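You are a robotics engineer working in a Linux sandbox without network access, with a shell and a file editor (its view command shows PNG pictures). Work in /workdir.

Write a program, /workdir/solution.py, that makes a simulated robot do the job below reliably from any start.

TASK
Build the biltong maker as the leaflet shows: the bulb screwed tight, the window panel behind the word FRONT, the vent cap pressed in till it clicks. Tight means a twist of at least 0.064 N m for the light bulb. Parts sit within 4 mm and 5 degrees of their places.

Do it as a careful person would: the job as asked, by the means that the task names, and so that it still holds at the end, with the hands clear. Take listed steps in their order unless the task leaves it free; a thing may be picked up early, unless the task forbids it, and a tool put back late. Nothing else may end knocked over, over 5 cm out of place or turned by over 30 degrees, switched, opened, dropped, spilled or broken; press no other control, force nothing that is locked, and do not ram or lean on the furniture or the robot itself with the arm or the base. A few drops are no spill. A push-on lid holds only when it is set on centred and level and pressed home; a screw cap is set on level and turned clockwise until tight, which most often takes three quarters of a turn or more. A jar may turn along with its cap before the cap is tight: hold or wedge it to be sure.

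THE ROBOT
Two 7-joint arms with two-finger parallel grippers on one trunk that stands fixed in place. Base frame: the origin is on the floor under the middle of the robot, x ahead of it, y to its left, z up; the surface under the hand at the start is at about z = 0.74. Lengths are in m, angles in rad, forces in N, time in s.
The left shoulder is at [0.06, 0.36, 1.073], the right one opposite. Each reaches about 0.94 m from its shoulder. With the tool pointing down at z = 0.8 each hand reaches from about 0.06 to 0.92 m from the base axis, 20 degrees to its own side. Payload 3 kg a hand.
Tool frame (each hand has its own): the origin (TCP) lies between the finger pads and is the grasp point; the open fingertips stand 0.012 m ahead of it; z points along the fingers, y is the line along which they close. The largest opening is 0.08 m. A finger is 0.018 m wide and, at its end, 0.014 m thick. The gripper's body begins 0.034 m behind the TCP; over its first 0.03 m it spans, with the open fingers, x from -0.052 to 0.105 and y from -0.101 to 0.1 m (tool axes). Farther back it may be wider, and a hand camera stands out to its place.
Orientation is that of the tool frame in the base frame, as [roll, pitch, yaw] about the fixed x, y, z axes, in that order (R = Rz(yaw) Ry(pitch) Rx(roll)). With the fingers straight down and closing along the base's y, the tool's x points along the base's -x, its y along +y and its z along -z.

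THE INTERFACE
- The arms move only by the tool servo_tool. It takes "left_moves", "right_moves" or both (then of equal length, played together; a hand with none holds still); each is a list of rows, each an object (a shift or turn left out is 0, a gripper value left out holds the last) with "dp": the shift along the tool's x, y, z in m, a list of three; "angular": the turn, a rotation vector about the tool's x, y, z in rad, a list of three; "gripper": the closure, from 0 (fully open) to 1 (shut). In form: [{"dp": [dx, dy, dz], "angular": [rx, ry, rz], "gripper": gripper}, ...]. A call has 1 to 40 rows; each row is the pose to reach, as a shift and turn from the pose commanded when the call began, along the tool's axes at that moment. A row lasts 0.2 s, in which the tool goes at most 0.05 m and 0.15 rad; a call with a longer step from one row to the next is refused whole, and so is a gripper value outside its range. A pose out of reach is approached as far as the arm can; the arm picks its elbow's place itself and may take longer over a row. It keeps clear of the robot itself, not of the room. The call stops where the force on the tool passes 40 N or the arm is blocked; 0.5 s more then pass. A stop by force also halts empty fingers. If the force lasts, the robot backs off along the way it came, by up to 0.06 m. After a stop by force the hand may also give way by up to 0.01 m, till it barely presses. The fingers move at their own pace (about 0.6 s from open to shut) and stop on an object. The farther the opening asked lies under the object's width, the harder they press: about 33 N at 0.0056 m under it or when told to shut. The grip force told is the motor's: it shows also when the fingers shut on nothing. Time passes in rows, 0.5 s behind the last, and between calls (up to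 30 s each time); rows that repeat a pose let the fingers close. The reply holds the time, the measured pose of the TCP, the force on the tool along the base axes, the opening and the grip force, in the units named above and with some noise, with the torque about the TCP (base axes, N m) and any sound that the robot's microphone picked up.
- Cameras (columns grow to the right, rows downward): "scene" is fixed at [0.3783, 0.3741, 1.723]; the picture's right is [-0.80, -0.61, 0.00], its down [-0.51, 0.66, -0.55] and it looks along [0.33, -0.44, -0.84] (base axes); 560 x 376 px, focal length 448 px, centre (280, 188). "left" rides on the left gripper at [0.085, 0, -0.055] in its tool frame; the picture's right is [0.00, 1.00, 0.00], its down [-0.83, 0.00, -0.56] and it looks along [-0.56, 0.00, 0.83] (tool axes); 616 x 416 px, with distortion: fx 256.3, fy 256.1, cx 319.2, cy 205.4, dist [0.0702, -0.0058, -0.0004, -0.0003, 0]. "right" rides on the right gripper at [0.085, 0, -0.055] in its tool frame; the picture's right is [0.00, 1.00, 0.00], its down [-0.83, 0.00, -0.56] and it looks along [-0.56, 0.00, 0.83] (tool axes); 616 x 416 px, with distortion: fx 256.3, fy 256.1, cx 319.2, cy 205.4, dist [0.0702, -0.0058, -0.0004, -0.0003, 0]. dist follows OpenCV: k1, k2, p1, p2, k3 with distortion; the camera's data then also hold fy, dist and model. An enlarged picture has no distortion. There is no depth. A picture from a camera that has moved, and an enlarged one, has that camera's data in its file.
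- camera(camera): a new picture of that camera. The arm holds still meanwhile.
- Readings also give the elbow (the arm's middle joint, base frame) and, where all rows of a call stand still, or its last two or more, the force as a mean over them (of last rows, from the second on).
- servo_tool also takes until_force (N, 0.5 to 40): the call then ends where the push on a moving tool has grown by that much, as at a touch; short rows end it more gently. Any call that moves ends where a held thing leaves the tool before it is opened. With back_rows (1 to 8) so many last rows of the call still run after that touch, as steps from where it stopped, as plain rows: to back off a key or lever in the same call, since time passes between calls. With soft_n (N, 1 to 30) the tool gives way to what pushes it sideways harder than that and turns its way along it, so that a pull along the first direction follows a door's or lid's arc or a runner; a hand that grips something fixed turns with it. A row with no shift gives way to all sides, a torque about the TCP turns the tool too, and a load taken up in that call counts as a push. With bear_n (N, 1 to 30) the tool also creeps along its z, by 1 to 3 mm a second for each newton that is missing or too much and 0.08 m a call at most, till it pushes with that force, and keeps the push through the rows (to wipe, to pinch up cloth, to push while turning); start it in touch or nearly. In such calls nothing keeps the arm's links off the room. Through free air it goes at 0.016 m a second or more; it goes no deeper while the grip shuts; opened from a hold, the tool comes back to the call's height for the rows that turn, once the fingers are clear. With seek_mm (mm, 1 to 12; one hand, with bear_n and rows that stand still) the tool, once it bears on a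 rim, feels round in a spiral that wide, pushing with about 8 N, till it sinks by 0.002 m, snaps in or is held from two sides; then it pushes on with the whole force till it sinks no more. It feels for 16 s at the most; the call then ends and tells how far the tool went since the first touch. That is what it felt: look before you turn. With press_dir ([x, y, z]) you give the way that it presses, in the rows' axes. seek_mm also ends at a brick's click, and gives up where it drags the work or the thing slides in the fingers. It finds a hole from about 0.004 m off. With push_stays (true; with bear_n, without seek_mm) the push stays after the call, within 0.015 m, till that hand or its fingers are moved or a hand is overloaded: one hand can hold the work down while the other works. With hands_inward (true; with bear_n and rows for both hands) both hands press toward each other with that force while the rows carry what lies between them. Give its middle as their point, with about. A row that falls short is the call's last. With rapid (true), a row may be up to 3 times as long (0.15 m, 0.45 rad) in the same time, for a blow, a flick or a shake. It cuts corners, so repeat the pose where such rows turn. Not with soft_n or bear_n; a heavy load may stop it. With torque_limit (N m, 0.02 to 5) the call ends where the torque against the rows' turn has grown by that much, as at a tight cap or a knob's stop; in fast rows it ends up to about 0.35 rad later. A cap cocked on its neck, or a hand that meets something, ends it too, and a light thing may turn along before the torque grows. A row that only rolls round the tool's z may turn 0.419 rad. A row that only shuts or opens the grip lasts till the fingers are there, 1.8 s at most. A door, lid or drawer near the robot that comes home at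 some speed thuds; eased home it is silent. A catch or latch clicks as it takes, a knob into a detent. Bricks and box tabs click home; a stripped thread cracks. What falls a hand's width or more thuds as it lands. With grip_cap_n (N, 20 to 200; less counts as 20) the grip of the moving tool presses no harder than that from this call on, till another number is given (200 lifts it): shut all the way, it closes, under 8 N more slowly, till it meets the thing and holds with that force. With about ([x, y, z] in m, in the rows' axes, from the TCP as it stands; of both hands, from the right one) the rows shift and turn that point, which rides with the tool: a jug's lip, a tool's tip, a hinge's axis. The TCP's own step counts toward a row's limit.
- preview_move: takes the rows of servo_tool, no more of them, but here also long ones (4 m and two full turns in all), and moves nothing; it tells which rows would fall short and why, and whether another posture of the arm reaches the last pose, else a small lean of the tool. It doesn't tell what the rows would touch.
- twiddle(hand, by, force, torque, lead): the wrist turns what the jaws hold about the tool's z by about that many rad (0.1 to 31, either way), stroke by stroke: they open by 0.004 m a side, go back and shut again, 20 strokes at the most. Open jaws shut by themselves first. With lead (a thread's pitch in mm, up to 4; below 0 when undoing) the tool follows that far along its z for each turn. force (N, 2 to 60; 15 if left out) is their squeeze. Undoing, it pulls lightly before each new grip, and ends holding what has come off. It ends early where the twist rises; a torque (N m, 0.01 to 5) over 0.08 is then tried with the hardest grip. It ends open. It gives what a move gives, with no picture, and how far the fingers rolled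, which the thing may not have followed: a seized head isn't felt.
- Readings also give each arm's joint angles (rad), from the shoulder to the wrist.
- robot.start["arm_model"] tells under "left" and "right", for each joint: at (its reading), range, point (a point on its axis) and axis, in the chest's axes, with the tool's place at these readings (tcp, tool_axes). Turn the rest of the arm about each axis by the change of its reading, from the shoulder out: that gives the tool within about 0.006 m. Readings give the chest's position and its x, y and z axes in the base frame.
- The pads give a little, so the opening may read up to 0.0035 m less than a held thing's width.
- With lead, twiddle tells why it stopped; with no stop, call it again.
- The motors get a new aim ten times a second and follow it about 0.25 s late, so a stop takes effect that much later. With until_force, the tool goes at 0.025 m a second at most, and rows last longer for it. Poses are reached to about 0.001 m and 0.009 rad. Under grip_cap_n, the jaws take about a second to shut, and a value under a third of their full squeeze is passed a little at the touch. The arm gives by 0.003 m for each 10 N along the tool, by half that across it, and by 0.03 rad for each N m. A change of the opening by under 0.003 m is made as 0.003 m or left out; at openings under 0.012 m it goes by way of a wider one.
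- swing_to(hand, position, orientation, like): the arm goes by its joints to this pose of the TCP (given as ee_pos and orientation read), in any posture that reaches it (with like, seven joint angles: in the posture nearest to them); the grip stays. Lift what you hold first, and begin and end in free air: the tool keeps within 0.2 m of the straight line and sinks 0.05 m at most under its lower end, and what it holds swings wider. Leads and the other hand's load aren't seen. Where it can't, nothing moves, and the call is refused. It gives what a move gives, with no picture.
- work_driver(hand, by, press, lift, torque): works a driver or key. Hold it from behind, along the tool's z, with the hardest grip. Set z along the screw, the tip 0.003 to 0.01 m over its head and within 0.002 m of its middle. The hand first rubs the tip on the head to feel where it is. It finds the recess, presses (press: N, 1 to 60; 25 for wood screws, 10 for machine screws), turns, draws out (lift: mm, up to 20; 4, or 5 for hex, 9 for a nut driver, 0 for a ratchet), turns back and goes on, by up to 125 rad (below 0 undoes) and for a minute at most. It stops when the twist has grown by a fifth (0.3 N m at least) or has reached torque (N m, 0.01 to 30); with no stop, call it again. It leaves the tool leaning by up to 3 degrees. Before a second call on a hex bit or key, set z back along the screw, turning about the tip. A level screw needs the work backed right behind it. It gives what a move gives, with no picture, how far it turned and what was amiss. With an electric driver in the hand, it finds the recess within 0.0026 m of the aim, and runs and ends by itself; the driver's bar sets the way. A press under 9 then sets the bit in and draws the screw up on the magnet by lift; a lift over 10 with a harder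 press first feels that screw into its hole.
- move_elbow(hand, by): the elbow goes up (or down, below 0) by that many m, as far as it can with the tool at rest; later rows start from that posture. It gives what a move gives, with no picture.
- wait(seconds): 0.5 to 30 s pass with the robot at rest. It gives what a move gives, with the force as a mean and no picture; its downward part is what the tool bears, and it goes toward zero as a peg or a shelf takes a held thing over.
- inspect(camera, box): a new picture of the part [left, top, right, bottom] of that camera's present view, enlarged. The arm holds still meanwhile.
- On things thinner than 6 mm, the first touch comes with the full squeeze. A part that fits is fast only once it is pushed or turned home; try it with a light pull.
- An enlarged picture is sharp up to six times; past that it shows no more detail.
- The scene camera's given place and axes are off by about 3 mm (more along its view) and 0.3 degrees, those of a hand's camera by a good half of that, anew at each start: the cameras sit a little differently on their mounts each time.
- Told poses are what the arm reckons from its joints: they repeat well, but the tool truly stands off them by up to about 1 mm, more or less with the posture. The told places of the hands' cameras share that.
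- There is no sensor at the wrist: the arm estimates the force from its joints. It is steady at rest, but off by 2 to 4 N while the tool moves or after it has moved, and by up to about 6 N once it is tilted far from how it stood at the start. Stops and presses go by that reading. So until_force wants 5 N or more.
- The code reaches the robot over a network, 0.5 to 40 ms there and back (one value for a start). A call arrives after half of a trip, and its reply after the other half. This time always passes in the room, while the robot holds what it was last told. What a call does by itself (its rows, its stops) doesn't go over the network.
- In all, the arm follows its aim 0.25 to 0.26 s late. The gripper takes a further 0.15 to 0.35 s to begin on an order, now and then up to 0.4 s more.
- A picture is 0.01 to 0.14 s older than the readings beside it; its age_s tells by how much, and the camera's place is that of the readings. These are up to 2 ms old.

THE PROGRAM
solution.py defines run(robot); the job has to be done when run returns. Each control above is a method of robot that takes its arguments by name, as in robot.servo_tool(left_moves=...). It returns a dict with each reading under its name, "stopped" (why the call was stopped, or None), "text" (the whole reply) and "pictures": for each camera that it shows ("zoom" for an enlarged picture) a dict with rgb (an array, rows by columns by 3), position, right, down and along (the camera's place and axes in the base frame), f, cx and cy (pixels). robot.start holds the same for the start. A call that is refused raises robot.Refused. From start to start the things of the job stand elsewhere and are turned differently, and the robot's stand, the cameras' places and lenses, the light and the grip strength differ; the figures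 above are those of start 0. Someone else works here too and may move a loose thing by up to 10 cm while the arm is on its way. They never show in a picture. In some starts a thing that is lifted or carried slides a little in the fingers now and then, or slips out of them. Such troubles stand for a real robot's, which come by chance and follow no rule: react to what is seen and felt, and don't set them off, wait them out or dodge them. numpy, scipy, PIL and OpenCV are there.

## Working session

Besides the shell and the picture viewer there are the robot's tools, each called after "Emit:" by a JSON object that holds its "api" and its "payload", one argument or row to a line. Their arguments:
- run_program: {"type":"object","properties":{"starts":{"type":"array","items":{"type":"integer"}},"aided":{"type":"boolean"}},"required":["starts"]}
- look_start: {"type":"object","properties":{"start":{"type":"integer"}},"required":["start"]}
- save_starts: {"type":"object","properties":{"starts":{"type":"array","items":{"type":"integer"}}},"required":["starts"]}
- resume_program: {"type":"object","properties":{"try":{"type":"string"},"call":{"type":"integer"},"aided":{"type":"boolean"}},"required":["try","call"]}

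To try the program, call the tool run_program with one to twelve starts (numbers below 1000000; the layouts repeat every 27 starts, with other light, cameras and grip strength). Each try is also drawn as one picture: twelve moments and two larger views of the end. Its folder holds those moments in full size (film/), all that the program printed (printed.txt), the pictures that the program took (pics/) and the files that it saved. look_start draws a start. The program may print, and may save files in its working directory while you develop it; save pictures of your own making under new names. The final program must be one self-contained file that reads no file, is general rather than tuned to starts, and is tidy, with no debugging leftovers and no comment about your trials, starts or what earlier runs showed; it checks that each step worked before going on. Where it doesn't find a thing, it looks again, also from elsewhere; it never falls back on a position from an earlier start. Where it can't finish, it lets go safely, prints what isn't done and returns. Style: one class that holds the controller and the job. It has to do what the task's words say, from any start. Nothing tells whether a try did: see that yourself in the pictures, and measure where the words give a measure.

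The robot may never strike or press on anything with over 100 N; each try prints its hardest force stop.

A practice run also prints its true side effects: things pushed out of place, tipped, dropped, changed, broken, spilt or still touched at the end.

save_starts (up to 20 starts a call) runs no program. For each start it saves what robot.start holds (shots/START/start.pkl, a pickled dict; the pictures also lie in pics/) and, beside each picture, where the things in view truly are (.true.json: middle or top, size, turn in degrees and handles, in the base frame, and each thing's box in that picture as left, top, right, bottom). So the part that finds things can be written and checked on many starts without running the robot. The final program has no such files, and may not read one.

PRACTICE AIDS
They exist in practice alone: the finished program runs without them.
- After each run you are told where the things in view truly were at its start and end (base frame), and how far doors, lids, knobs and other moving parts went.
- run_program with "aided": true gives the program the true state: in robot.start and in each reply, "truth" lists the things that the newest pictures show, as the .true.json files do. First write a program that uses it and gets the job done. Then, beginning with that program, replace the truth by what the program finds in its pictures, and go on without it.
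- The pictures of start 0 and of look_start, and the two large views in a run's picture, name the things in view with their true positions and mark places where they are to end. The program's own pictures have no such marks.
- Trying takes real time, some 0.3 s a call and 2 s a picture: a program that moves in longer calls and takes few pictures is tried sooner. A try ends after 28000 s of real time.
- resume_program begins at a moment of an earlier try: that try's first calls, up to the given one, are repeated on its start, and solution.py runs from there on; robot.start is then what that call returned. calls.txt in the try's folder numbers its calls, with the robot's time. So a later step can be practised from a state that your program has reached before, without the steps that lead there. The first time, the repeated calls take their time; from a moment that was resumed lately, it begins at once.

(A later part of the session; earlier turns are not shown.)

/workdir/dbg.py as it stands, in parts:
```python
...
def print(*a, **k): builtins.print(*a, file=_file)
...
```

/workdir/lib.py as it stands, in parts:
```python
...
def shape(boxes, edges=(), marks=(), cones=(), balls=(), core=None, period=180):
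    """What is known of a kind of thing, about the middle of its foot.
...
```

```bash
cd /workdir && cat src/17_grips.py; cat w/q1.py; cat w/refit.py; cat ed.py
```

```text
# Grips and ways into seats

def handling(kind, grips, width, spins, force=100, play=0.012, bearing=(-0.006, 0.003), held=HELD,
             meetings=()):
    """How a kind of part is handled.

    grips are tool poses in the part's frame, each with a cost; the camera may be on either side.
    width is the part's width between the pads, and play how much wider the fingers open for it.
    spins are the motions after which the part fits its seat as before, and bearing is the range of
    heights over its seat in which it counts as down. held is how far it may be off in the fingers,
    and meetings are the poses in which it can be passed from hand to hand.
    """
    poses = np.array([pose @ turn("z", side) for pose, _ in grips for side in (0, 180)])
    costs = np.array([cost + extra for _, cost in grips for extra in (0, 0.02)])
    costs += shortfall(clearance(poses, hand_boxes(OPEN)[:5], [thing(kind, np.eye(4))]), 0.008)
    usable = costs < FORBIDDEN
    return SimpleNamespace(grips=poses[usable], costs=costs[usable], width=width,
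                           opening=width + play, spins=np.array(spins), force=force,
                           bearing=bearing, held=held, meetings=meetings)


def turns(axis, step):
    return [turn(axis, angle) for angle in range(0, 360, step)]


PANEL_MEETINGS = [shift(0.54, 0, 0.85) @ turn("z", yaw) for yaw in (-110, -70, 70, 110)]
CAP_MEETINGS = [shift(0.52, 0, 1.12) @ turn("zx", (15, roll)) for roll in (90, -90)]


def wide_handling(kind):
    """The farther from its middle a wide panel is held, the more it creeps round in the grip."""
    depths = 0.006, 0.011, 0.016, 0.02, 0.024
    holds = [*product((0.001, 0.035, 0.05), depths, (0, 15, 30, 38, 45)),
             *product([0.068], (0.016, 0.024), (0, 30, 45))]
    grips = [(end @ tool((-offset, 0, PANEL_HEIGHT - depth), tilt=tilt),
              80 * offset ** 2 + 1700 * (0.024 - depth) ** 2)
             for end, (offset, depth, tilt) in product(turns("z", 180), holds)]
    return handling(kind, grips, 2 * PANEL_HALF, turns("z", 180), meetings=PANEL_MEETINGS)


def gauze_handling():
    """A gauze panel is held over one of the teeth on its ledge."""
    middle = shift(y=(LEDGE_OUT - PANEL_HALF) / 2)
    holds = list(product((-0.0175, 0.0175, 0.045), (0.214, 0.219), (0, 8, 15, 30, 38, 45)))
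    grips = [(middle @ end @ tool((-offset, 0, height), tilt=tilt),
              4 * abs(offset) + 20 * (height - 0.214) + tilt / 500)
             for end, (offset, height, tilt) in product(turns("z", 180), holds)]
    return handling("gauze", grips, LEDGE_OUT + PANEL_HALF, [np.eye(4)], meetings=PANEL_MEETINGS)


def round_grips(heights, tilts):
    """A round part is held at the first of the heights at which the fingers have room."""
    return [(tool((0, 0, height + tilt * 0.0001), yaw, tilt), tilt / 60 + 0.3 * rank)
            for (rank, height), yaw, tilt in product(enumerate(heights), range(0, 360, 30), tilts)]


def bulb_handling():
    grips = round_grips((BULB_CENTRE + 0.002, BULB_GRIP), [0])
    return handling("bulb", grips, 2 * BULB_RADIUS, turns("z", 30), force=20,
                    bearing=(-0.0025, 0.003), held=ROLLED)


def cap_handling():
    """A cap that lies upside down is taken from its underside, and passed to the other hand."""
    grips = round_grips((0.017, 0.023, 0.028), (0, 15, 30))
    grips += [(CAP_FLIP @ pose, cost) for pose, cost in round_grips([0.017], (0, 15))]
    return handling("cap", grips, 2 * CAP_RADIUS, turns("z", 30), play=0.014, meetings=CAP_MEETINGS)


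def lid_handling():
    grips = round_grips([LID_TOP + 0.0135], (0, 12, 24))
    return handling("lid", grips, 2 * COLLAR_RADIUS, turns("z", 180), play=0.02)


def pan_handling():
    grips = [(side @ tool((-0.0495, along, PAN_TOP), yaw=90), 10 * abs(along))
             for side, along in product(turns("z", 180), (0, 0.03, -0.03))]
    return handling("pan", grips, 0.003, turns("z", 180), play=0.018)


def rod_handling():
    """A rod is round, so the hand may lean to either side of it, and differently in its seat."""
    holds = (0, 0), (0.03, 0), (0.06, 0), (0.09, 0), (0, 25), (0.09, 25)
    grips = [(end @ turn("y", roll) @ tool((0, -offset, rise), 90, tilt),
              6 * offset + tilt / 100 + abs(roll) / 100 + 35 * (rise + 0.001))
             for end, roll, (offset, tilt), rise
             in product(turns("z", 180), (0, 10, -10, 25, -25), holds, (-0.001, 0.003, 0.0065))]
    spins = [turn("y", roll) @ end for roll in (0, 10, -10, 20, -20) for end in turns("z", 180)]
    return handling("rod", grips, 2 * ROD_RADIUS, spins, play=0.006, bearing=(-0.006, 0.007))


def base_handling():
    grips = [(tool((0, side * 0.0662, UPRIGHT_TOP - 0.012), tilt=tilt), tilt / 100)
             for side, tilt in product((1, -1), (0, 20))]
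    return handling("base", grips, 0.012, [np.eye(4)])


HANDLING = {
    "bulb": bulb_handling(), "cap": cap_handling(), "lid": lid_handling(),
    "back": wide_handling("back"), "window": wide_handling("window"), "gauze": gauze_handling(),
    "pan": pan_handling(), "rod": rod_handling(), "base": base_handling(),
}


def slides(item):
    """Poses to which a held part may have slid between the pads."""
    motions = [np.eye(4), shift(0.01), shift(-0.01), shift(z=0.01)]
    motions += [turn("y", way * angle) for angle in (8, 16, 24, 32) for way in (1, -1)]
    sunk = [shift(z=-depth) @ item.pose for depth in (0.018, 0.027)]
    return [*(item.pose @ item.pivot @ np.array(motions) @ inverse(item.pivot)), *sunk]


def edge_first(seat, edge, tilt, depth, back, snug):
    """The poses that take a part into a seat of this depth, leading with the given point.

    Tilted, and set back from the wall, the part dips that point into the seat. It then goes snug
    up to the wall, which leaves all the play to its other end, and is levelled.
    """
    toward, up = unit(np.multiply(edge, (1, 1, 0))), np.array([0, 0, 1])
    dipped = about(edge, twist(np.r_[0, 0, 0, np.radians(tilt) * np.cross(up, toward)]))
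    stops = [(-back, depth + 0.004), (-back, depth - 0.005), (snug, depth - 0.005)]
    poses = [seat @ shift(*(along * toward + height * up)) for along, height in stops]
    return [*(pose @ dipped for pose in poses), poses[-1]]


def swaying(rim, across=0.0025, along=0.0):
    """Poses that sink slowly past the one at the rim of a seat, swaying so as to drop into it."""
    angles = np.radians(np.arange(12) * (120 if along else 180))
    heights = np.linspace(0.002, -0.0025, len(angles))
    return [shift(z=height) @ rim @ shift(along * np.sin(angle), across * np.cos(angle))
            for angle, height in zip(angles, heights)]
from refit import *
import re,time
from multiprocessing import Pool
D=np.array([-.1,-.075,-.05,-.025,0,.025,.05,.075,.1])
def one(run):
    L=open(run+'/log.txt').read().split('\n');out=[]
    for i,l in enumerate(L):
        m=re.search(r'fit(\d+) (pan|rod) ',l)
        if not m: continue
        nxt=' '.join(L[i+1:i+5]); n=int(m[1])
        V,loose,fixed,mounts=load_fit(run,n)
        if loose[0][0].kind!=m[2]: continue
        for v in V: v.gains=getattr(v,'gains',np.ones(3)); v.maps={}; v.known=None
        item,sig=loose[0]
        stage='seat' if tuple(sig)==SET_DOWN else 'sight' if tuple(sig)==HELD else 'spot2' if 'GRIP' in L[i+1] else 'spot1' if tuple(sig)==ROUGHLY else None
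        if not stage: continue
        fit(V,loose,fixed,mounts); others=fixed+[a for a,_ in loose[1:]]
        q,g=[],[]
        for d in D:
            h=thing(item.kind,item.pose@shift(y=d)); h.pivot=shift(y=-d)@item.pivot
            fit(V,[(h,SLID if stage=='sight' else ROUGHLY if stage!='seat' else DROPPED)],others,dict(mounts))
            q.append(h.quality); g.append((inverse(item.pose)@h.pose)[1,3])
        out.append((run[-12:],n,item.kind,stage,item.quality,np.array(q),np.array(g)))
    return out
if __name__=='__main__':
    runs=[r for r in sorted(glob.glob('/workdir/runs/04[1239]_*')) if os.path.exists(r+'/log.txt') and not r.endswith('049_start121')]
    with Pool(2) as p: R=sum(p.map(one,runs,1),[])
    pickle.dump(R,open('q1.pkl','wb'))
"load a logged fit: views, loose, fixed, mounts"
import sys,pickle,glob,json
sys.path.insert(0,'/workdir')
from off import *
import viz
from PIL import Image
def pics(run): return sorted(glob.glob(run+'/pics/*zoom.png'))
def load_fit(run,n):
    d=pickle.load(open(f'{run}/fits/{n:03d}.pkl','rb'));P=pics(run);V=[]
    J=[json.load(open(p[:-3]+'json')) for p in P]
    for v in d['views']:
        told=v['tool']@v['lens']
        k=min(range(len(P)),key=lambda k:np.linalg.norm(np.array(J[k]['position'])-told[:3,3])+abs(J[k]['f']-v['focal'])+abs(J[k]['cx']-.5-v['centre'][0])+1e-7*abs(k-v.get('n',0)))
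        rgb=np.array(Image.open(P[k]).convert('RGB'))
        w=SimpleNamespace(**v);w.light=cv2.GaussianBlur(rgb.astype(np.float32),(0,0),0.6)+8;w.hands=[fat(h) for h in v['hands']];w.rgb=rgb
        V.append(w)
    return V,[(fat(i),s) for i,s in d['loose']],[fat(o) for o in d['fixed']],d['mounts']
def draw(V,items,others=(),out='/workdir/w/a.png',cols=3,scale=1):
    ims=[]
    for v in V:
        im=overlay(v,items,others);ims.append(cv2.resize(im,None,fx=scale,fy=scale,interpolation=cv2.INTER_AREA))
    viz.sheet(out,ims,cols)
def sub(p,*pairs):
    p='/workdir/'+p;s=open(p).read()
    for a,b in pairs:
        assert a in s,(p,a)
        s=s.replace(a,b)
    open(p,'w').write(s)
def cut(p,a,b,new):
    "replace from the start of a up to the start of b (None: the end)"
    p='/workdir/'+p;s=open(p).read();i=s.index(a);j=len(s) if b is None else s.index(b,i+1)
    open(p,'w').write(s[:i]+new+s[j:])
```

```bash
cd /workdir/w && cat q1s.py && OMP_NUM_THREADS=1 python3 q1s.py; cd .. && grep -n "def thing" -A16 src/10_shapes.py; grep -n "def forget_hold" -A12 src/30_motion.py; grep -n "def leeway" -A6 src/*.py; grep -n "^def fit" -A75 src/20_vision.py
```

```text
import pickle,numpy as np,collections
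np.set_printoptions(suppress=True,linewidth=200,precision=2)
R=pickle.load(open('q1.pkl','rb'));G=collections.defaultdict(list)
for r in R: G[r[2],r[3]].append(r)
for k in sorted(G):
    rs=G[k];Q=np.array([np.where(np.abs(r[6])>.008,r[4]-r[5],np.nan) for r in rs])
    print(k,len(rs))
    for p in (0,5,25,50): print('   margin p',p,np.nanpercentile(Q[:,[0,1,2,3,5,6,7,8]],p,axis=0))
    print('   worst',[(rs[i][0],rs[i][1],round(float(np.nanmin(Q[i])),2),round(float(rs[i][4]),2)) for i in np.argsort(np.nanmin(Q,1))[:3]])
('pan', 'seat') 41
   margin p 0 [ 0.11  0.03  0.03 -0.07 -0.01  0.04  0.06  0.12]
   margin p 5 [ 0.13  0.12  0.06 -0.01  0.03  0.09  0.12  0.14]
   margin p 25 [0.19 0.16 0.14 0.05 0.09 0.13 0.18 0.22]
   margin p 50 [0.24 0.19 0.16 0.09 0.12 0.17 0.23 0.25]
   worst [('041_start100', 14, -0.07, 0.45), ('041_start104', 13, -0.04, 0.47), ('042_start110', 15, -0.01, 0.55)]
('pan', 'sight') 60
   margin p 0 [-0.12 -0.14 -0.14 -0.1  -0.18 -0.12 -0.   -0.01]
   margin p 5 [ 0.15  0.11  0.07 -0.01  0.01  0.05  0.1   0.08]
   margin p 25 [0.21 0.16 0.14 0.07 0.08 0.11 0.18 0.2 ]
   margin p 50 [0.27 0.21 0.18 0.11 0.1  0.15 0.21 0.22]
   worst [('042_start112', 15, -0.18, 0.25), ('041_start102', 14, -0.1, 0.34), ('043_start122', 15, -0.01, 0.45)]
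('pan', 'spot1') 43
   margin p 0 [ 0.03  0.01 -0.04 -0.08 -0.09  0.02  0.05  0.08]
   margin p 5 [ 0.07  0.04  0.05 -0.07 -0.04  0.14  0.12  0.14]
   margin p 25 [ 0.15  0.11  0.1  -0.03  0.04  0.17  0.19  0.21]
   margin p 50 [ 0.22  0.18  0.16 -0.    0.18  0.22  0.25  0.3 ]
   worst [('041_start103', 10, -0.09, 0.52), ('042_start117', 15, -0.08, 0.61), ('043_start126', 10, -0.08, 0.5)]
('pan', 'spot2') 41
   margin p 0 [ 0.06  0.   -0.12 -0.06 -0.03 -0.07  0.01  0.05]
   margin p 5 [ 0.12  0.02 -0.11 -0.05  0.01  0.01  0.07  0.1 ]
   margin p 25 [ 0.18  0.09 -0.02  0.    0.05  0.06  0.13  0.15]
   margin p 50 [0.22 0.14 0.01 0.06 0.08 0.11 0.16 0.22]
   worst [('043_start126', 11, -0.12, 0.5), ('/041_start91', 16, -0.12, 0.54), ('043_start124', 11, -0.11, 0.55)]
('rod', 'seat') 118
   margin p 0 [ 0.1   0.05 -0.   -0.   -0.05 -0.03  0.03  0.11]
   margin p 5 [0.17 0.09 0.05 0.03 0.01 0.05 0.09 0.16]
   margin p 25 [0.21 0.14 0.09 0.06 0.06 0.1  0.15 0.22]
   margin p 50 [0.29 0.19 0.14 0.09 0.08 0.15 0.24 0.33]
   worst [('/041_start91', 53, -0.05, 0.63), ('/041_start96', 51, -0.03, 0.58), ('/041_start91', 49, -0.02, 0.6)]
('rod', 'sight') 121
   margin p 0 [ 0.06  0.08  0.03  0.   -0.04  0.03  0.08  0.06]
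   margin p 5 [0.16 0.11 0.09 0.05 0.04 0.11 0.14 0.14]
   margin p 25 [0.22 0.21 0.14 0.1  0.09 0.16 0.23 0.27]
   margin p 50 [0.29 0.26 0.2  0.12 0.13 0.22 0.3  0.34]
   worst [('042_start114', 42, -0.04, 0.55), ('042_start116', 45, 0.0, 0.61), ('042_start117', 45, 0.01, 0.47)]
('rod', 'spot1') 174
   margin p 0 [-0.1  -0.17 -0.17 -0.08 -0.   -0.   -0.   -0.  ]
   margin p 5 [0.12 0.1  0.07 0.05 0.04 0.05 0.06 0.08]
   margin p 25 [0.16 0.14 0.1  0.08 0.08 0.09 0.11 0.15]
   margin p 50 [0.19 0.16 0.12 0.1  0.11 0.13 0.14 0.18]
   worst [('049_start141', 41, -0.17, 0.42), ('/041_start95', 50, -0.08, 0.29), ('042_start115', 56, -0.0, 0.62)]
('rod', 'spot2') 171
   margin p 0 [ 0.07  0.04 -0.1  -0.05 -0.12 -0.13 -0.   -0.  ]
   margin p 5 [0.1  0.07 0.05 0.02 0.04 0.05 0.09 0.14]
   margin p 25 [0.16 0.14 0.11 0.08 0.09 0.12 0.16 0.18]
   margin p 50 [0.19 0.17 0.14 0.12 0.13 0.15 0.19 0.2 ]
   worst [('043_start119', 40, -0.13, 0.54), ('043_start119', 48, -0.12, 0.61), ('041_start101', 44, -0.11, 0.59)]
200:def thing(kind, pose):
201-    """A thing on the table.
202-
203-    While it is held, pivot is the tool's pose in the thing's frame, grip is what that was planned
204-    to be, and home is where it was taken from. seats are the poses in the base's frame in which it
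205-    may end, and seat is the one that it has once it is built in.
206-    """
207-    return SimpleNamespace(kind=kind, shape=SHAPES[kind], pose=pose, pivot=np.eye(4), quality=0.0,
208-                           grip=None, home=pose, seats=[], seat=None)
65:    def forget_hold(self, hand):
66-        if self.held[hand]:
67-            self.held[hand].pivot, self.held[hand] = np.eye(4), None
68-
69-    def hand_with(self, item):
70-        return next((hand for hand in HANDS if self.held[hand] is item), None)
71-
72-    def pose(self, hand):
73-        angles = np.degrees(self.now[hand + "_orientation"])
74-        return shift(*self.now[hand + "_ee_pos"]) @ turn("xyz", angles)
75-
76-    def width(self, hand):
77-        return self.now[hand + "_width"]
src/20_vision.py:362:def leeway(item):
src/20_vision.py-363-    """How far a loose thing may be off from where it was seen."""
src/20_vision.py-364-    return STANDING if item.kind in PANELS else ROUGHLY
src/20_vision.py-365-
src/20_vision.py-366-
src/20_vision.py-367-def lean_of(item, base_pose):
src/20_vision.py-368-    """The angle by which a built-in panel leans; other parts don't lean."""
281:def fit(views, loose, fixed, mounts, calibrate=False):
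282-    """Moves the loose things till their lines lie on the edges in the views.
283-
284-    loose holds pairs of a thing and how far its pose may be off, as a shift and a turn in its
285-    pivot's frame; if the base is among them, the parts built into it go along with it. Each view's
286-    camera gives a little too; with calibrate, so do the camera mounts. Each loose thing gets a
287-    quality, from 0 to 1.
288-    """
289-    items = [item for item, _ in loose]
290-    sigmas = [np.r_[sigma[:3], np.radians(sigma[3:])] + 1e-5 for _, sigma in loose]
291-    sigmas += [VIEW_ERROR] * len(views) + [MOUNT_ERROR * (1 if calibrate else 1e-3)] * len(HANDS)
292-    sigmas = np.array(sigmas)
293-    spent = np.zeros_like(sigmas)
294-    priors, told = [item.pose for item in items], dict(mounts)
295-    random = np.random.default_rng(0)
296-    base = next((i for i, item in enumerate(items) if item.kind == "base"), None)
297-    riders = [i for i, item in enumerate(items) if item.seat is not None and base is not None]
298-
299-    def around(i):
300-        return [other for other in (*items, *fixed) if other is not items[i]]
301-
302-    def placed(i, step):
303-        return priors[i] @ items[i].pivot @ twist(step) @ inverse(items[i].pivot)
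304-
305-    def place_all():
306-        for i, item in enumerate(items):
307-            item.pose = placed(i, spent[i])
308-        for i in riders:
309-            items[i].pose = items[base].pose @ inverse(priors[base]) @ items[i].pose
310-        for hand, step in zip(HANDS, spent[-len(HANDS):]):
311-            mounts[hand] = told[hand] @ CAMERA @ twist(step) @ inverse(CAMERA)
312-        for view, step in zip(views, spent[len(items):]):
313-            view.camera = view.tool @ mounts[view.hand] @ view.lens @ twist(step)
314-
315-    def improve(chosen, reach, starts, scales):
316-        place_all()
317-        traces, rows = [], []
318-        for (v, view), i in product(enumerate(views), chosen):
319-            found = trace(view, items[i], around(i), reach)
320-            if found:
321-                block = np.zeros((len(found.points),) + sigmas.shape)
322-                joints = {i: (1, items[i].pose @ items[i].pivot), len(items) + v: (-1, view.camera),
323-                          HANDS.index(view.hand) - len(HANDS): (-1, view.tool @ CAMERA)}
324-                if i in riders and base in chosen:
325-                    joints[base] = 1, items[base].pose @ items[base].pivot
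326-                for index, (sign, frame) in joints.items():
327-                    block[:, index] = sign * lever(frame, found.points, found.gradients)
328-                traces.append(found)
329-                rows.append(block.reshape(len(block), -1))
330-        if not traces:
331-            return
332-        steps, match, weight = settle(traces, np.vstack(rows), sigmas.ravel(), spent.ravel(),
333-                                      starts.reshape(len(starts), -1), scales)
334-        totals = spent + steps.reshape(starts.shape)
335-        owners = np.concatenate([[id(t.item)] * len(t.points) for t in traces])
336-        for i in chosen:
337-            poses = [placed(i, total[i]) for total in totals]
338-            shown = core_shown(views, items[i], poses, around(i))
339-            match[:, owners == id(items[i])] *= shown[:, None]
340-        best = (match.sum(1) - 0.15 * ((totals / sigmas) ** 2).sum((1, 2))).argmax()
341-        moved = [*chosen, *range(len(items), len(spent))]
342-        spent[moved] = totals[best, moved]
343-        for i in chosen:
344-            own = owners == id(items[i])
345-            items[i].quality = match[best, own].sum() / (weight[own].sum() + 2)
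346-
347-    for i in sorted(range(len(items)), key=lambda i: i != base and i not in riders):
348-        items[i].quality = 0.0
349-        size = np.linalg.norm(items[i].shape.skin - items[i].pivot[:3, 3], axis=1).max()
350-        play = sigmas[i, :3].max() + size * sigmas[i, 3:].max()
351-        starts = np.zeros((80,) + sigmas.shape)
352-        starts[1:, i] = random.normal(size=(79, 6)) * sigmas[i]
353-        scales = np.geomspace(np.clip(play / 4, 0.001, 0.004), 0.0007, 7)
354-        improve([i, *riders] if i == base else [i], 2 * play + 0.004, starts, scales)
355-    for scale in (0.001, 0.0006):
356-        improve(range(len(items)), 0.004, np.zeros((1,) + sigmas.shape), [scale, 0.0005, 0.0004])
```

```bash
cd /workdir && grep -n "fit[0-9]* pan\|GRIP\|Trouble" runs/049_start121/log.txt | head -30; cat dbg.py | head -120; cat e10.py
```

```text
35:  [33] GRIP bulb w 0.043 f 16.3
58:  [63] fit8 pan [ 0.5853 -0.3753  0.7399] ypr [-5.12  0.    0.  ] q 0.37 moved [ 5.6 -4.5 -0.1]mm [0.  0.  0.3]deg
59:  [67] fit9 pan [ 0.5854 -0.3753  0.7399] ypr [-4.77  0.    0.  ] q 0.40 moved [ 0. -0. -0.]mm [-0.    0.    0.35]deg
60:  [68] GRIP pan w 0.0024 f 26.8
65:  [78] fit10 pan [ 0.7438 -0.0715  0.8924] ypr [-1.36  0.56  0.24] q 0.35 moved [-1.1 -0.8 -0.7]mm [ 0.12  0.58 -0.26]deg
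69:  [86] fit11 pan [ 0.7433 -0.0697  0.8558] ypr [-0.88 -0.35 -0.08] q 0.36 moved [-0.4  0.7 -2. ]mm [ 0.25 -0.04  0.19]deg
78:  [93] GRIP back w 0.0091 f 27.1
85:  [107] GRIP back w 0.0091 f 27.2
104:  [134] GRIP window w 0.0091 f 27.0
124:  [167] GRIP gauze w 0.0199 f 27.2
130:  [182] GRIP gauze w 0.0199 f 26.7


# ---- development only ----
import pickle, os, time, traceback
import builtins, sys
_file = open('log.txt', 'w', buffering=1)
_truth = open('truth.txt', 'w', buffering=1) if _file is not sys.stdout else sys.stdout
def print(*a, **k): builtins.print(*a, file=_file)
def say(*a): builtins.print(*a); print(*a)
def oops():
    print(traceback.format_exc()); builtins.print(traceback.format_exc().strip().split('\n')[-1])
np.set_printoptions(suppress=True, linewidth=200)
_log = {'n': 0, 'pics': 0}
def show(it):
    e = Rotation.from_matrix(it.pose[:3, :3]).as_euler('ZYX', degrees=True)
    return f"{it.kind} {np.round(it.pose[:3,3],4)} ypr {np.round(e,2)} q {it.quality:.2f}"
def mm(T):
    v = untwist(T); return f"{np.round(v[:3]*1e3,1)}mm {np.round(np.degrees(v[3:]),2)}deg"
def overlay(view, items, others):
    im = np.clip(view.light - 8, 0, 255).astype('u1'); eye = view.camera[:3, 3]
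    for k, it in enumerate(items):
        lines = apply(it.pose, lines_of(it, eye))
        if not len(lines): continue
        hid = hidden(eye, lines.mean(1), [*items, *others, *view.hands]) | (apply(inverse(view.camera), lines.mean(1))[:, 2] < 0.03)
        a = lines[:, 0] * .7 + lines[:, 1] * .3; b = lines[:, 0] * .3 + lines[:, 1] * .7
        for p, q in zip(project(view, a)[~hid], project(view, b)[~hid]):
            f = lambda x: tuple(np.clip(np.round(x * 16), -1e6, 1e6).astype(int).tolist())
            cv2.line(im, f(p), f(q), [(255,0,0),(0,255,0),(255,0,255),(255,255,0),(0,255,255)][k % 5], 1, cv2.LINE_AA, 4)
    return im
def slim(it):
    return dict(kind=it.kind, pose=it.pose.copy(), pivot=getattr(it, 'pivot', None), seat=getattr(it, 'seat', None), boxes=it.shape.boxes if it.kind == 'obstacle' else None)
def fat(d):
    if d['kind'] == 'obstacle': return obstacle(d['pose'], *d['boxes'])
    it = thing(d['kind'], d['pose'].copy()); it.pivot = d['pivot'].copy(); it.seat = d.get('seat'); return it
_Builder = Builder
def INJECT(b, hand): return np.eye(4)
class Builder(_Builder):
    def call(self, name, **a):
        self.calls = getattr(self, 'calls', 0) + 1; widths = {h: self.width(h) for h in HANDS if self.held[h]}
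        try: r = super().call(name, **a)
        except RuntimeError: print(f'   [{self.calls}] {name} LOST', self.now['stopped'], self.now['text'].count('heard'), self.sounds[-1:]); raise
        for h, w in widths.items():
            if abs(self.width(h) - w) > 0.0004: print(f'   [{self.calls}] {name} WIDTH {h} {w} -> {self.width(h)}')
        extra = [l for l in r['text'].split('\n') if l.strip() and not l.startswith(('t:', 'hardest', 'stops so', 'left_', 'right_', 'chest', 'left joints', 'right joints', 'stopped in'))]
        if name != 'inspect' and (r['stopped'] or extra):
            h = a.get('hand') or ('left' if 'left_moves' in a else 'right')
            print(f'   [{self.calls}] {name} {h}: STOP={str(r["stopped"])[:75]} F={r[h+"_contact_force"]} w={r[h+"_width"]}', extra)
        if name == 'inspect': self.note_truth(r)
        return r
    def look(self, hand, points=None):
        v = super().look(hand, points); _log['pics'] += 1; v.n = _log['pics']; v.truth = self.now.get('truth'); return v
    def go(self, hand, goal, things):
        t = time.process_time(); super().go(hand, goal, things)
        print(f'  [{self.calls}] t={self.now["t"]:.0f} go {hand} {np.round(tool_angles(hand, goal), 2)} elbow y {self.now[hand+"_elbow"][1]:.2f} sw {57*linkage(self.models[hand], np.array(self.now[hand + "_joint angles"]))[2][3,2]:.0f} cpu {time.process_time()-t:.1f}')
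    def route(self, hand, goal, things, berth=0.018, bends=0):
        r = super().route(hand, goal, things, berth, bends)
        if r[0] > 0 and bends > 100: print('   route lack', hand, round(r[0], 4), np.round(tool_angles(hand, self.pose(hand)), 2), '->', np.round(tool_angles(hand, goal), 2))
        return r
    def refit(self, views, *loose, **k):
        _log['n'] += 1; n = _log['n']; items = [i for i, _ in loose]; before = [i.pose.copy() for i in items]
        os.makedirs('fits', exist_ok=True)
        pickle.dump(dict(views=[{**{a: b for a, b in vars(v).items() if a not in ('light', 'maps', 'hands')}, 'hands': [slim(h) for h in v.hands]} for v in views],
                         loose=[(slim(i), s) for i, s in loose], fixed=[slim(o) for o in self.others(*items)], mounts=dict(self.mounts)), open(f'fits/{n:03d}.pkl', 'wb'))
        ok = super().refit(views, *loose, **k)
        for i, b in zip(items, before): print(f'  [{self.calls}] fit{n} {show(i)} moved {mm(inverse(b) @ i.pose)}')
        ims = [overlay(v, items, self.others(*items)) for v in views[-3:]]; h = min(i.shape[0] for i in ims)
        cv2.imwrite(f'fits/{n:03d}.jpg', np.hstack([i[:h] for i in ims])[..., ::-1], [1, 88])
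        return ok
    def dump(self, name='state.pkl'):
        pickle.dump(dict(things=[{**slim(t), 'extra': {k: v for k, v in vars(t).items() if k not in ('shape', 'pose', 'pivot', 'kind')}} for t in self.things], room=[slim(t) for t in self.room], mounts=self.mounts,
                         start={k: v for k, v in self.now.items() if k != 'pictures'}, calls=self.calls, base_start=self.base_start, views=getattr(self,'views',[]) if name in ('s0.pkl','s1.pkl') else [], lenses=self.lenses,
                         held={h: next((k for k, t in enumerate(self.things) if t is i), None) for h, i in self.held.items()}), open(name, 'wb'))
    def load(self, name):
        d = pickle.load(open(name, 'rb')); self.things = [fat(t) for t in d['things']]; self.room = [fat(t) for t in d['room']]; self.mounts = d['mounts']
        for t, e in zip(self.things, d['things']): vars(t).update(e['extra'])
        self.base = self.all_of('base')[0]; self.calls = d['calls']; self.views = d.get('views', []); self.base_start = d.get('base_start', self.base.pose)
        self.held = {h: None if k is None else self.things[k] for h, k in d.get('held', dict.fromkeys(HANDS)).items()}
    def plan(self, item, way, things):
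        t = time.process_time(); p = super().plan(item, way, things)
        g = lambda G: np.round(np.r_[G[:3, 3] * 1e3, tool_angles('right', G)[3:]]).astype(int).tolist()
        print(f'PLAN {item.kind} cost {p.cost:.2f} {p.giver} {g(p.first)}' + (f' -> {p.hand} {g(p.grip)}' if p.hand != p.giver else ''), 'spin', round(heading(p.spin)), f'cpu {time.process_time()-t:.1f}')
        return p
    def grasp(self, hand, item, grip, sigma):
        super().grasp(hand, item, grip, sigma); print(f'  [{self.calls}] GRIP {item.kind} w {self.width(hand)} f {self.now[hand + "_finger_force"]}')
    def sight(self, hand, *a):
        ok = super().sight(hand, *a) or 'ok'; it = self.held[hand]; print(f'  [{self.calls}] SIGHT {it.kind} {ok} q {it.quality:.2f} slid', mm(inverse(it.pivot) @ it.grip)); return ok
    def insert(self, hand, poses):
        poses = [p @ INJECT(self, hand) for p in poses]; r = super().insert(hand, poses); print(f'  [{self.calls}] insert -> {r}', mm(inverse(poses[-1]) @ self.held[hand].pose)); return r
    def seated(self, item, anchors):
        ok = super().seated(item, anchors); found = inverse(self.base.pose) @ item.pose
        seat = min((s @ p for s in item.seats for p in HANDLING[item.kind].spins), key=lambda pose: np.abs(pose - found).sum())
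        print('CONFIRM', item.kind, ok, mm(inverse(seat) @ found), f'q {item.quality:.2f}'); return ok
    def succeeds(self, action, *a):
        try: action(*a)
        except (RuntimeError, self.robot.Refused) as e:
            say(f'TROUBLE [{self.calls}]', e); print(''.join(traceback.format_tb(e.__traceback__)[1:-1])); self.troubles = getattr(self, 'troubles', 0) + 1
            self.dump(f'fail{self.troubles}.pkl'); return False
        return True
    def follow_up(self, item, views, dropped=False):
        if dropped: self.keep_search(item, views)
        before = item.pose; ok = super().follow_up(item, views, dropped)
        if not ok or item.pose is not before: print(f'  [{self.calls}] follow_up', ok, show(item), 'moved', mm(inverse(before) @ item.pose))
        return ok
    def keep_search(self, item, views):
        n = self.searches = getattr(self, 'searches', 0) + 1; self.dump(f'search{n}.pkl')
        pickle.dump(dict(item=[t is item for t in self.things].index(True), views=[{**{a: b for a, b in vars(v).items() if a not in ('light', 'maps', 'hands')}, 'hands': [slim(h) for h in v.hands]} for v in views]), open(f'search{n}v.pkl', 'wb'))
        print(f'  [{self.calls}] SEARCH {n} {item.kind}')
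    def note_truth(self, r):
        known = self.__dict__.setdefault('truth', [])
        for t in r.get('truth', []):
            if not any(u['name'] == t['name'] and np.linalg.norm(np.subtract(u['centre'], t['centre'])) < 0.002 and abs((u['tilt'] or 0) - (t['tilt'] or 0)) < 2 for u in known):
                known.append(t); builtins.print(f'[{self.calls}]', t['name'], t['centre'], 'yaw', t['yaw'], 'tilt', t['tilt'], file=_truth)
    def mark(self, name):
        self.dump(name + '.pkl'); print(f'==== {name} call {self.calls} t={self.now["t"]:.0f}')
NAMES = 'survey clear room0 room1 room2 near bulb tight pan back window g0 g1 r0 r1 r2 lid cap press'.split()
def all_steps(b, first=0):
    "pairs of step and part, with their numbers"
    if first <= 0: yield 0, b.survey, None
    if first <= 5:
        for k, (step, part) in enumerate(b.preparations(), 1):
def run(robot):
    b=Builder(robot); b.rise(); job(b)
```

```bash
cd /workdir && sed -n 1,200p src/20_vision.py
```

```text
# Pictures

def lens_pixels(picture, points):
    """Where points given in the tool's frame lie in a whole picture from that hand's camera."""
    local = apply(inverse(CAMERA), points)
    spots = np.clip(local[:, :2] / np.maximum(local[:, 2:], 0.02), -1.3, 1.3)
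    spots *= 1 + picture["dist"][0] * dot(spots, spots)[:, None]
    return spots * picture["f"] + (picture["cx"], picture["cy"])


def white_balance(picture, width):
    """The gains that take a camera's colour cast out, going by the grey fingers in its picture."""
    flank = box((0.0105, 0.0105), (width / 2 + 0.012, width / 2 + 0.019), (-0.03, -0.018))
    points = box_skin(flank, 0.001)
    pixels = lens_pixels(picture, np.vstack([points, points * (1, -1, 1)]))
    tone = np.median(sample(picture["rgb"].astype(np.float32), pixels), 0) + BLACK
    return tone.max() / tone


def make_view(picture, gains, hand, tool_pose, hands):
    """A picture with its camera's told place on the hand and the hands that may hide things."""
    camera = np.eye(4)
    camera[:3] = np.array([picture[key] for key in ("right", "down", "along", "position")]).T
    light = cv2.GaussianBlur(picture["rgb"].astype(np.float32), (0, 0), 0.6) + BLACK
    return SimpleNamespace(light=light, gains=gains, focal=picture["f"], hand=hand, hands=hands,
                           centre=np.array([picture["cx"], picture["cy"]]) - 0.5,
                           tool=tool_pose, lens=inverse(tool_pose) @ camera, camera=camera, maps={},
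                           known=None)


def project(view, points):
    local = apply(inverse(view.camera), points)
    return local[..., :2] / np.maximum(local[..., 2:], 1e-3) * view.focal + view.centre


def in_picture(view, pixels):
    return ((pixels > 2) & (pixels < np.array(view.light.shape[1::-1]) - 3)).all(-1)


def sample(image, pixels):
    flat = pixels.reshape(-1, pixels.shape[-2], 2).astype(np.float32)
    values = cv2.remap(image, flat, None, cv2.INTER_LINEAR, borderMode=cv2.BORDER_REPLICATE)
    return values.reshape(pixels.shape[:-1] + image.shape[2:])


def hidden(eye, points, things, skin=0.0007):
    """Which of the points the things hide from the eye."""
    blocked = np.zeros(points.shape[:-1], bool)
    for item in things:
        into = inverse(item.pose)
        start = apply(into, eye)
        rays = apply(into, points) - start
        rays[np.abs(rays) < 1e-9] = 1e-9
        for low, high in item.shape.boxes:
            if ((low < start) & (start < high)).all():
                continue
            first, second = (low + skin - start) / rays, (high - skin - start) / rays
            enter, leave = np.minimum(first, second).max(-1), np.maximum(first, second).min(-1)
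            blocked |= (enter < leave) & (enter > 0) & (enter < 1)
    return blocked


def colour_map(view, name):
    """How surely each pixel shows the named colour, from 0 to 1."""
    red, green, blue = np.log(np.moveaxis(np.minimum(view.light * view.gains, WHITE), -1, 0))
    warm, light = red - blue, np.log(view.light).mean(-1)

    def above(value, level, width):
        return np.clip((value - level) / width + 0.5, 0, 1)

    leaf = above(green - (red + blue) / 2, 0.12, 0.06) * (1 - above(warm, 0.15, 0.1))
    wood, table = above(warm, 0.22, 0.12), above(-warm, 0.2, 0.1) * (1 - leaf)
    plain = np.clip(1 - wood - table - leaf, 0, 1)
    level = np.median(light[table > 0.5]) if (table > 0.5).any() else np.median(light)
    white = plain * above(light, min(level + 0.25, 5.4), 0.2)
    return {"wood": wood, "table": table, "green": leaf, "plain": plain, "white": white,
            "grey": plain - white, "tinted": 1 - plain, "solid": 1 - table,
            "dark": above(level - light, 0.45, 0.4) * (1 - table)}[name].astype(np.float32)


def colours(view, name):
    """A view's map of the named colour, or with "free" of what no hand covers, made only once."""
    if name not in view.maps:
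        view.maps[name] = free_pixels(view) if name == "free" else colour_map(view, name)
    return view.maps[name]


def plan_view(views, name, height, grid):
    """The named colour as the views show it at this height, and where they show it at all."""
    points = np.dstack([grid, np.full(grid.shape[:2], height)])
    total, weight = np.zeros((2,) + grid.shape[:2], np.float32)
    for view in views:
        eye, pixels = view.camera[:3, 3], project(view, points)
        steep = unit(eye - points)[..., 2] ** 6
        seen = steep * in_picture(view, pixels) * sample(colours(view, "free"), pixels)
        total += seen * sample(colours(view, name), pixels)
        weight += seen
    return (total + 0.003) / (weight + 0.01)


def bare_table(views, spots, step=0.005):
    """Which of the spots the views show as table; small marks and gleams on it don't count."""
    low, high = spots.min((0, 1)) - 0.03, spots.max((0, 1)) + 0.03
    grid = np.dstack(np.meshgrid(*map(np.arange, low, high, (step, step)), indexing="ij"))
    table = (plan_view(views, "table", TABLE, grid) > 0.5).astype(np.uint8)
    table = cv2.morphologyEx(table, cv2.MORPH_CLOSE, np.ones((5, 5), np.uint8))
    cells = np.round((spots - low) / step).astype(int)
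    return table[cells[..., 0], cells[..., 1]] > 0


def free_pixels(view):
    """A mask of the pixels that no hand covers."""
    mask = np.ones(view.light.shape[:2], np.float32)
    for hand in view.hands:
        for corners in hand.shape.boxes:
            points = apply(hand.pose, box_skin(corners, 0.03))
            points = points[apply(inverse(view.camera), points)[:, 2] > 0.03]
            if len(points):
                hull = cv2.convexHull(project(view, points).astype(np.int32))
                cv2.fillConvexPoly(mask, hull, 0.0)
    return mask


def scan(views, kind, height, count, step=0.003):
    """The likeliest places of a kind of thing standing at this height, with their scores."""
    form = SHAPES[kind]
    pad = int(0.19 / step)
    xs, ys = (np.arange(low - pad * step, high + pad * step, step) for low, high in WORKSPACE)
    grid = np.dstack(np.meshgrid(xs, ys, indexing="ij"))
    maps = [plan_view(views, name, height + points[0, 2], grid) for name, points in form.marks]
    rows, columns = len(xs) - 2 * pad, len(ys) - 2 * pad
    yaws = np.arange(-90, 90, 3.0) if form.period else [0.0]
    best, best_yaw = np.zeros((2, rows, columns), np.float32)
    for yaw in yaws:
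        score = np.ones((rows, columns), np.float32)
        for shown, (_, points) in zip(maps, form.marks):
            cells = np.round(apply(turn("z", yaw), points)[:, :2] / step).astype(int) + pad
            total = sum(shown[i:i + rows, j:j + columns] for i, j in cells)
            score *= 0.1 + 0.9 * total / len(cells)
        best_yaw[score > best] = yaw
        best = np.maximum(best, score)
    found = []
    for _ in range(count):
        i, j = np.unravel_index(best.argmax(), best.shape)
        pose = shift(xs[i + pad], ys[j + pad], height) @ turn("z", best_yaw[i, j])
        found.append((float(best[i, j]) ** (1 / len(maps)), pose))
        cv2.circle(best, (int(j), int(i)), int(0.012 / step), 0.0, -1)
    return found


def likeness(views, item):
    """How well the colours in the views suit a thing at its pose, from 0 to 1."""
    scores = []
    for name, points in item.shape.marks:
        spots = apply(item.pose, points)
        scores.append(0.1 + 0.9 * plan_view(views, name, spots[0, 2], spots[None, :, :2]).mean())
    return np.prod(scores) ** (1 / len(scores))


def core_shown(views, item, poses, others):
    """For each pose of a thing, the share of its core that has the right colour in the views."""
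    if not item.shape.core:
        return np.ones(len(poses))
    name, points = item.shape.core
    spots = np.array([apply(pose, points) for pose in poses])
    total = weight = np.full(len(poses), 0.01)
    for view in views:
        pixels = project(view, spots)
        seen = in_picture(view, pixels) & ~hidden(view.camera[:3, 3], spots, [*others, *view.hands])
        total, weight = total + dot(seen, sample(colours(view, name), pixels)), weight + seen.sum(1)
    return total / weight


def lines_of(item, eye):
    """The pieces of line that a thing shows to an eye, in the thing's frame."""
    eye = apply(inverse(item.pose), eye)
    lines = [item.shape.pieces]
    for *ends, radii in item.shape.cones:
        axis, sight = np.subtract(ends[1], ends[0]), eye - ends[0]
        side = np.cross(unit(axis), sight)
        radius = radii[0] + (radii[1] - radii[0]) * (sight @ axis) / (axis @ axis)
        facing = radius / np.linalg.norm(side)
        if abs(facing) < 0.9:
            front = facing * unit(np.cross(side, axis))
            flank = np.sqrt(1 - facing ** 2) * unit(side)
            lines.append(pieces([ends + np.outer(radii, front + way * flank) for way in (1, -1)]))
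    for centre, radius in item.shape.balls:
        sight = eye - centre
        share = radius / np.linalg.norm(sight)
        across = unit(np.cross(sight, (0.3, 0.1, 1)))
        axes = np.array([across, np.cross(unit(sight), across), unit(sight)])
        rim = np.array(ring(radius * np.sqrt(1 - share ** 2), radius * share)) @ axes
        lines.append(rim[rim.mean(1)[:, 2] > -0.5 * radius] + centre)
    return np.concatenate(lines)


def known_lines(view, things):
    """A mask of the pixels on the lines that these things show in a view."""
```

```bash
cd /workdir && grep -n "def pan" -A22 src/10_shapes.py; grep -n "def rod" -A14 src/10_shapes.py; ls runs/049_start121/fits | head -30
```

```text
114:def pan_shape():
115-    edges = [edge * np.where(edge[0] != edge[1], 0.88, 1)
116-             for edge in outline(0.0495, 0.0995, PAN_TOP) + outline(0.0493, 0.0993, 0.001)]
117-    marks = [("plain", dots(0.03, 0.08, 0.01)), ("plain", border(0.043, 0.092, PAN_TOP)),
118-             ("table", border(0.06, 0.11, 0.01))]
119-    return shape([box(0.05, 0.1, (0, PAN_TOP))], edges, marks)
120-
121-
122-def bulb_shape():
123-    boxes = [*disc_boxes(0.016, (0.034, 0.065)), box(0.005, 0.005, (0, 0.034))]
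124-    marks = [("white", circle(0.008, BULB_CENTRE, 4)), ("white", circle(0.017, BULB_CENTRE, 8)),
125-             ("tinted", circle(0.032, BULB_CENTRE, 12))]
126-    heights = 0.004, 0.009, 0.0135, 0.018, 0.022, 0.026, 0.03, 0.034, 0.038
127-    radii = 0.0068, 0.0068, 0.0068, 0.0075, 0.009, 0.0108, 0.0133, 0.0163, 0.0193
128-    cones = [((0, 0, heights[i]), (0, 0, heights[i + 1]), radii[i:i + 2]) for i in range(8)]
129-    balls = [((0, 0, BULB_CENTRE), BULB_RADIUS)]
130-    return shape(boxes, marks=marks, cones=cones, balls=balls, period=0)
131-
132-
133-def cap_shape():
134-    boxes = [*disc_boxes(CAP_RADIUS, (CAP_SPIGOT, CAP_TOP)), *disc_boxes(0.021, (0, CAP_SPIGOT))]
135-    edges = ring(CAP_RADIUS - 0.0005, CAP_TOP - 0.0005, 20) + ring(CAP_RADIUS, CAP_SPIGOT, 20)
136-    marks = [("grey", circle(0.01, CAP_TOP, 4)), ("grey", circle(0.021, CAP_TOP, 10)),
142:def rod_shape():
143-    """Unlike the other shapes, a rod is given about its centre."""
144-    ends = [edge[:, [0, 2, 1]]
145-            for side in (1, -1) for edge in ring(0.0056, side * (ROD_HALF - 0.0004), 10)]
146-    beside = np.array(list(product((-0.014, 0.014), (-0.094, -0.086, 0.086, 0.094), [0])))
147-    tips = np.array([(0, y, 0) for y in (-0.096, -0.086, 0.086, 0.096)])
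148-    marks = [("wood", dots((0, 0), 0.08, 0, 0.015)), ("wood", tips), ("table", beside),
149-             ("table", np.array([(0, 0.11, 0), (0, -0.11, 0)]))]
150-    return shape([box(0.0045, ROD_HALF, 0.0045)], ends, marks, core=marks[0],
151-                 cones=[((0, -ROD_HALF, 0), (0, ROD_HALF, 0), (ROD_RADIUS,) * 2)])
152-
153-
154-def rest_shape():
155-    boxes, edges = [box(0.04, 0.064, (0, 0.003))], []
156-    for side in (1, -1):
001.jpg
001.pkl
002.jpg
002.pkl
003.jpg
003.pkl
004.jpg
004.pkl
005.jpg
005.pkl
006.jpg
006.pkl
007.jpg
007.pkl
008.jpg
008.pkl
009.jpg
009.pkl
010.jpg
010.pkl
011.jpg
011.pkl
012.jpg
012.pkl
013.jpg
013.pkl
014.jpg
014.pkl
015.jpg
015.pkl
```

```bash
cd /workdir && python3 - <<'E'
import cv2,numpy as np
ims=[cv2.imread(f'runs/049_start121/fits/{n:03d}.jpg') for n in (8,9,10,11)]
print([i.shape for i in ims])
W=1500
a=np.hstack([cv2.resize(i,(750,int(750*i.shape[0]/i.shape[1])))[:420] if False else cv2.resize(i,(750,450)) for i in ims[:2]])
b=[cv2.resize(i,(W,int(W*i.shape[0]/i.shape[1]))) for i in ims[2:]]
cv2.imwrite('w/a.png',np.vstack([a,*b]))
E
```

```text
[(417, 616, 3), (417, 616, 3), (417, 1848, 3), (417, 1232, 3)]
```

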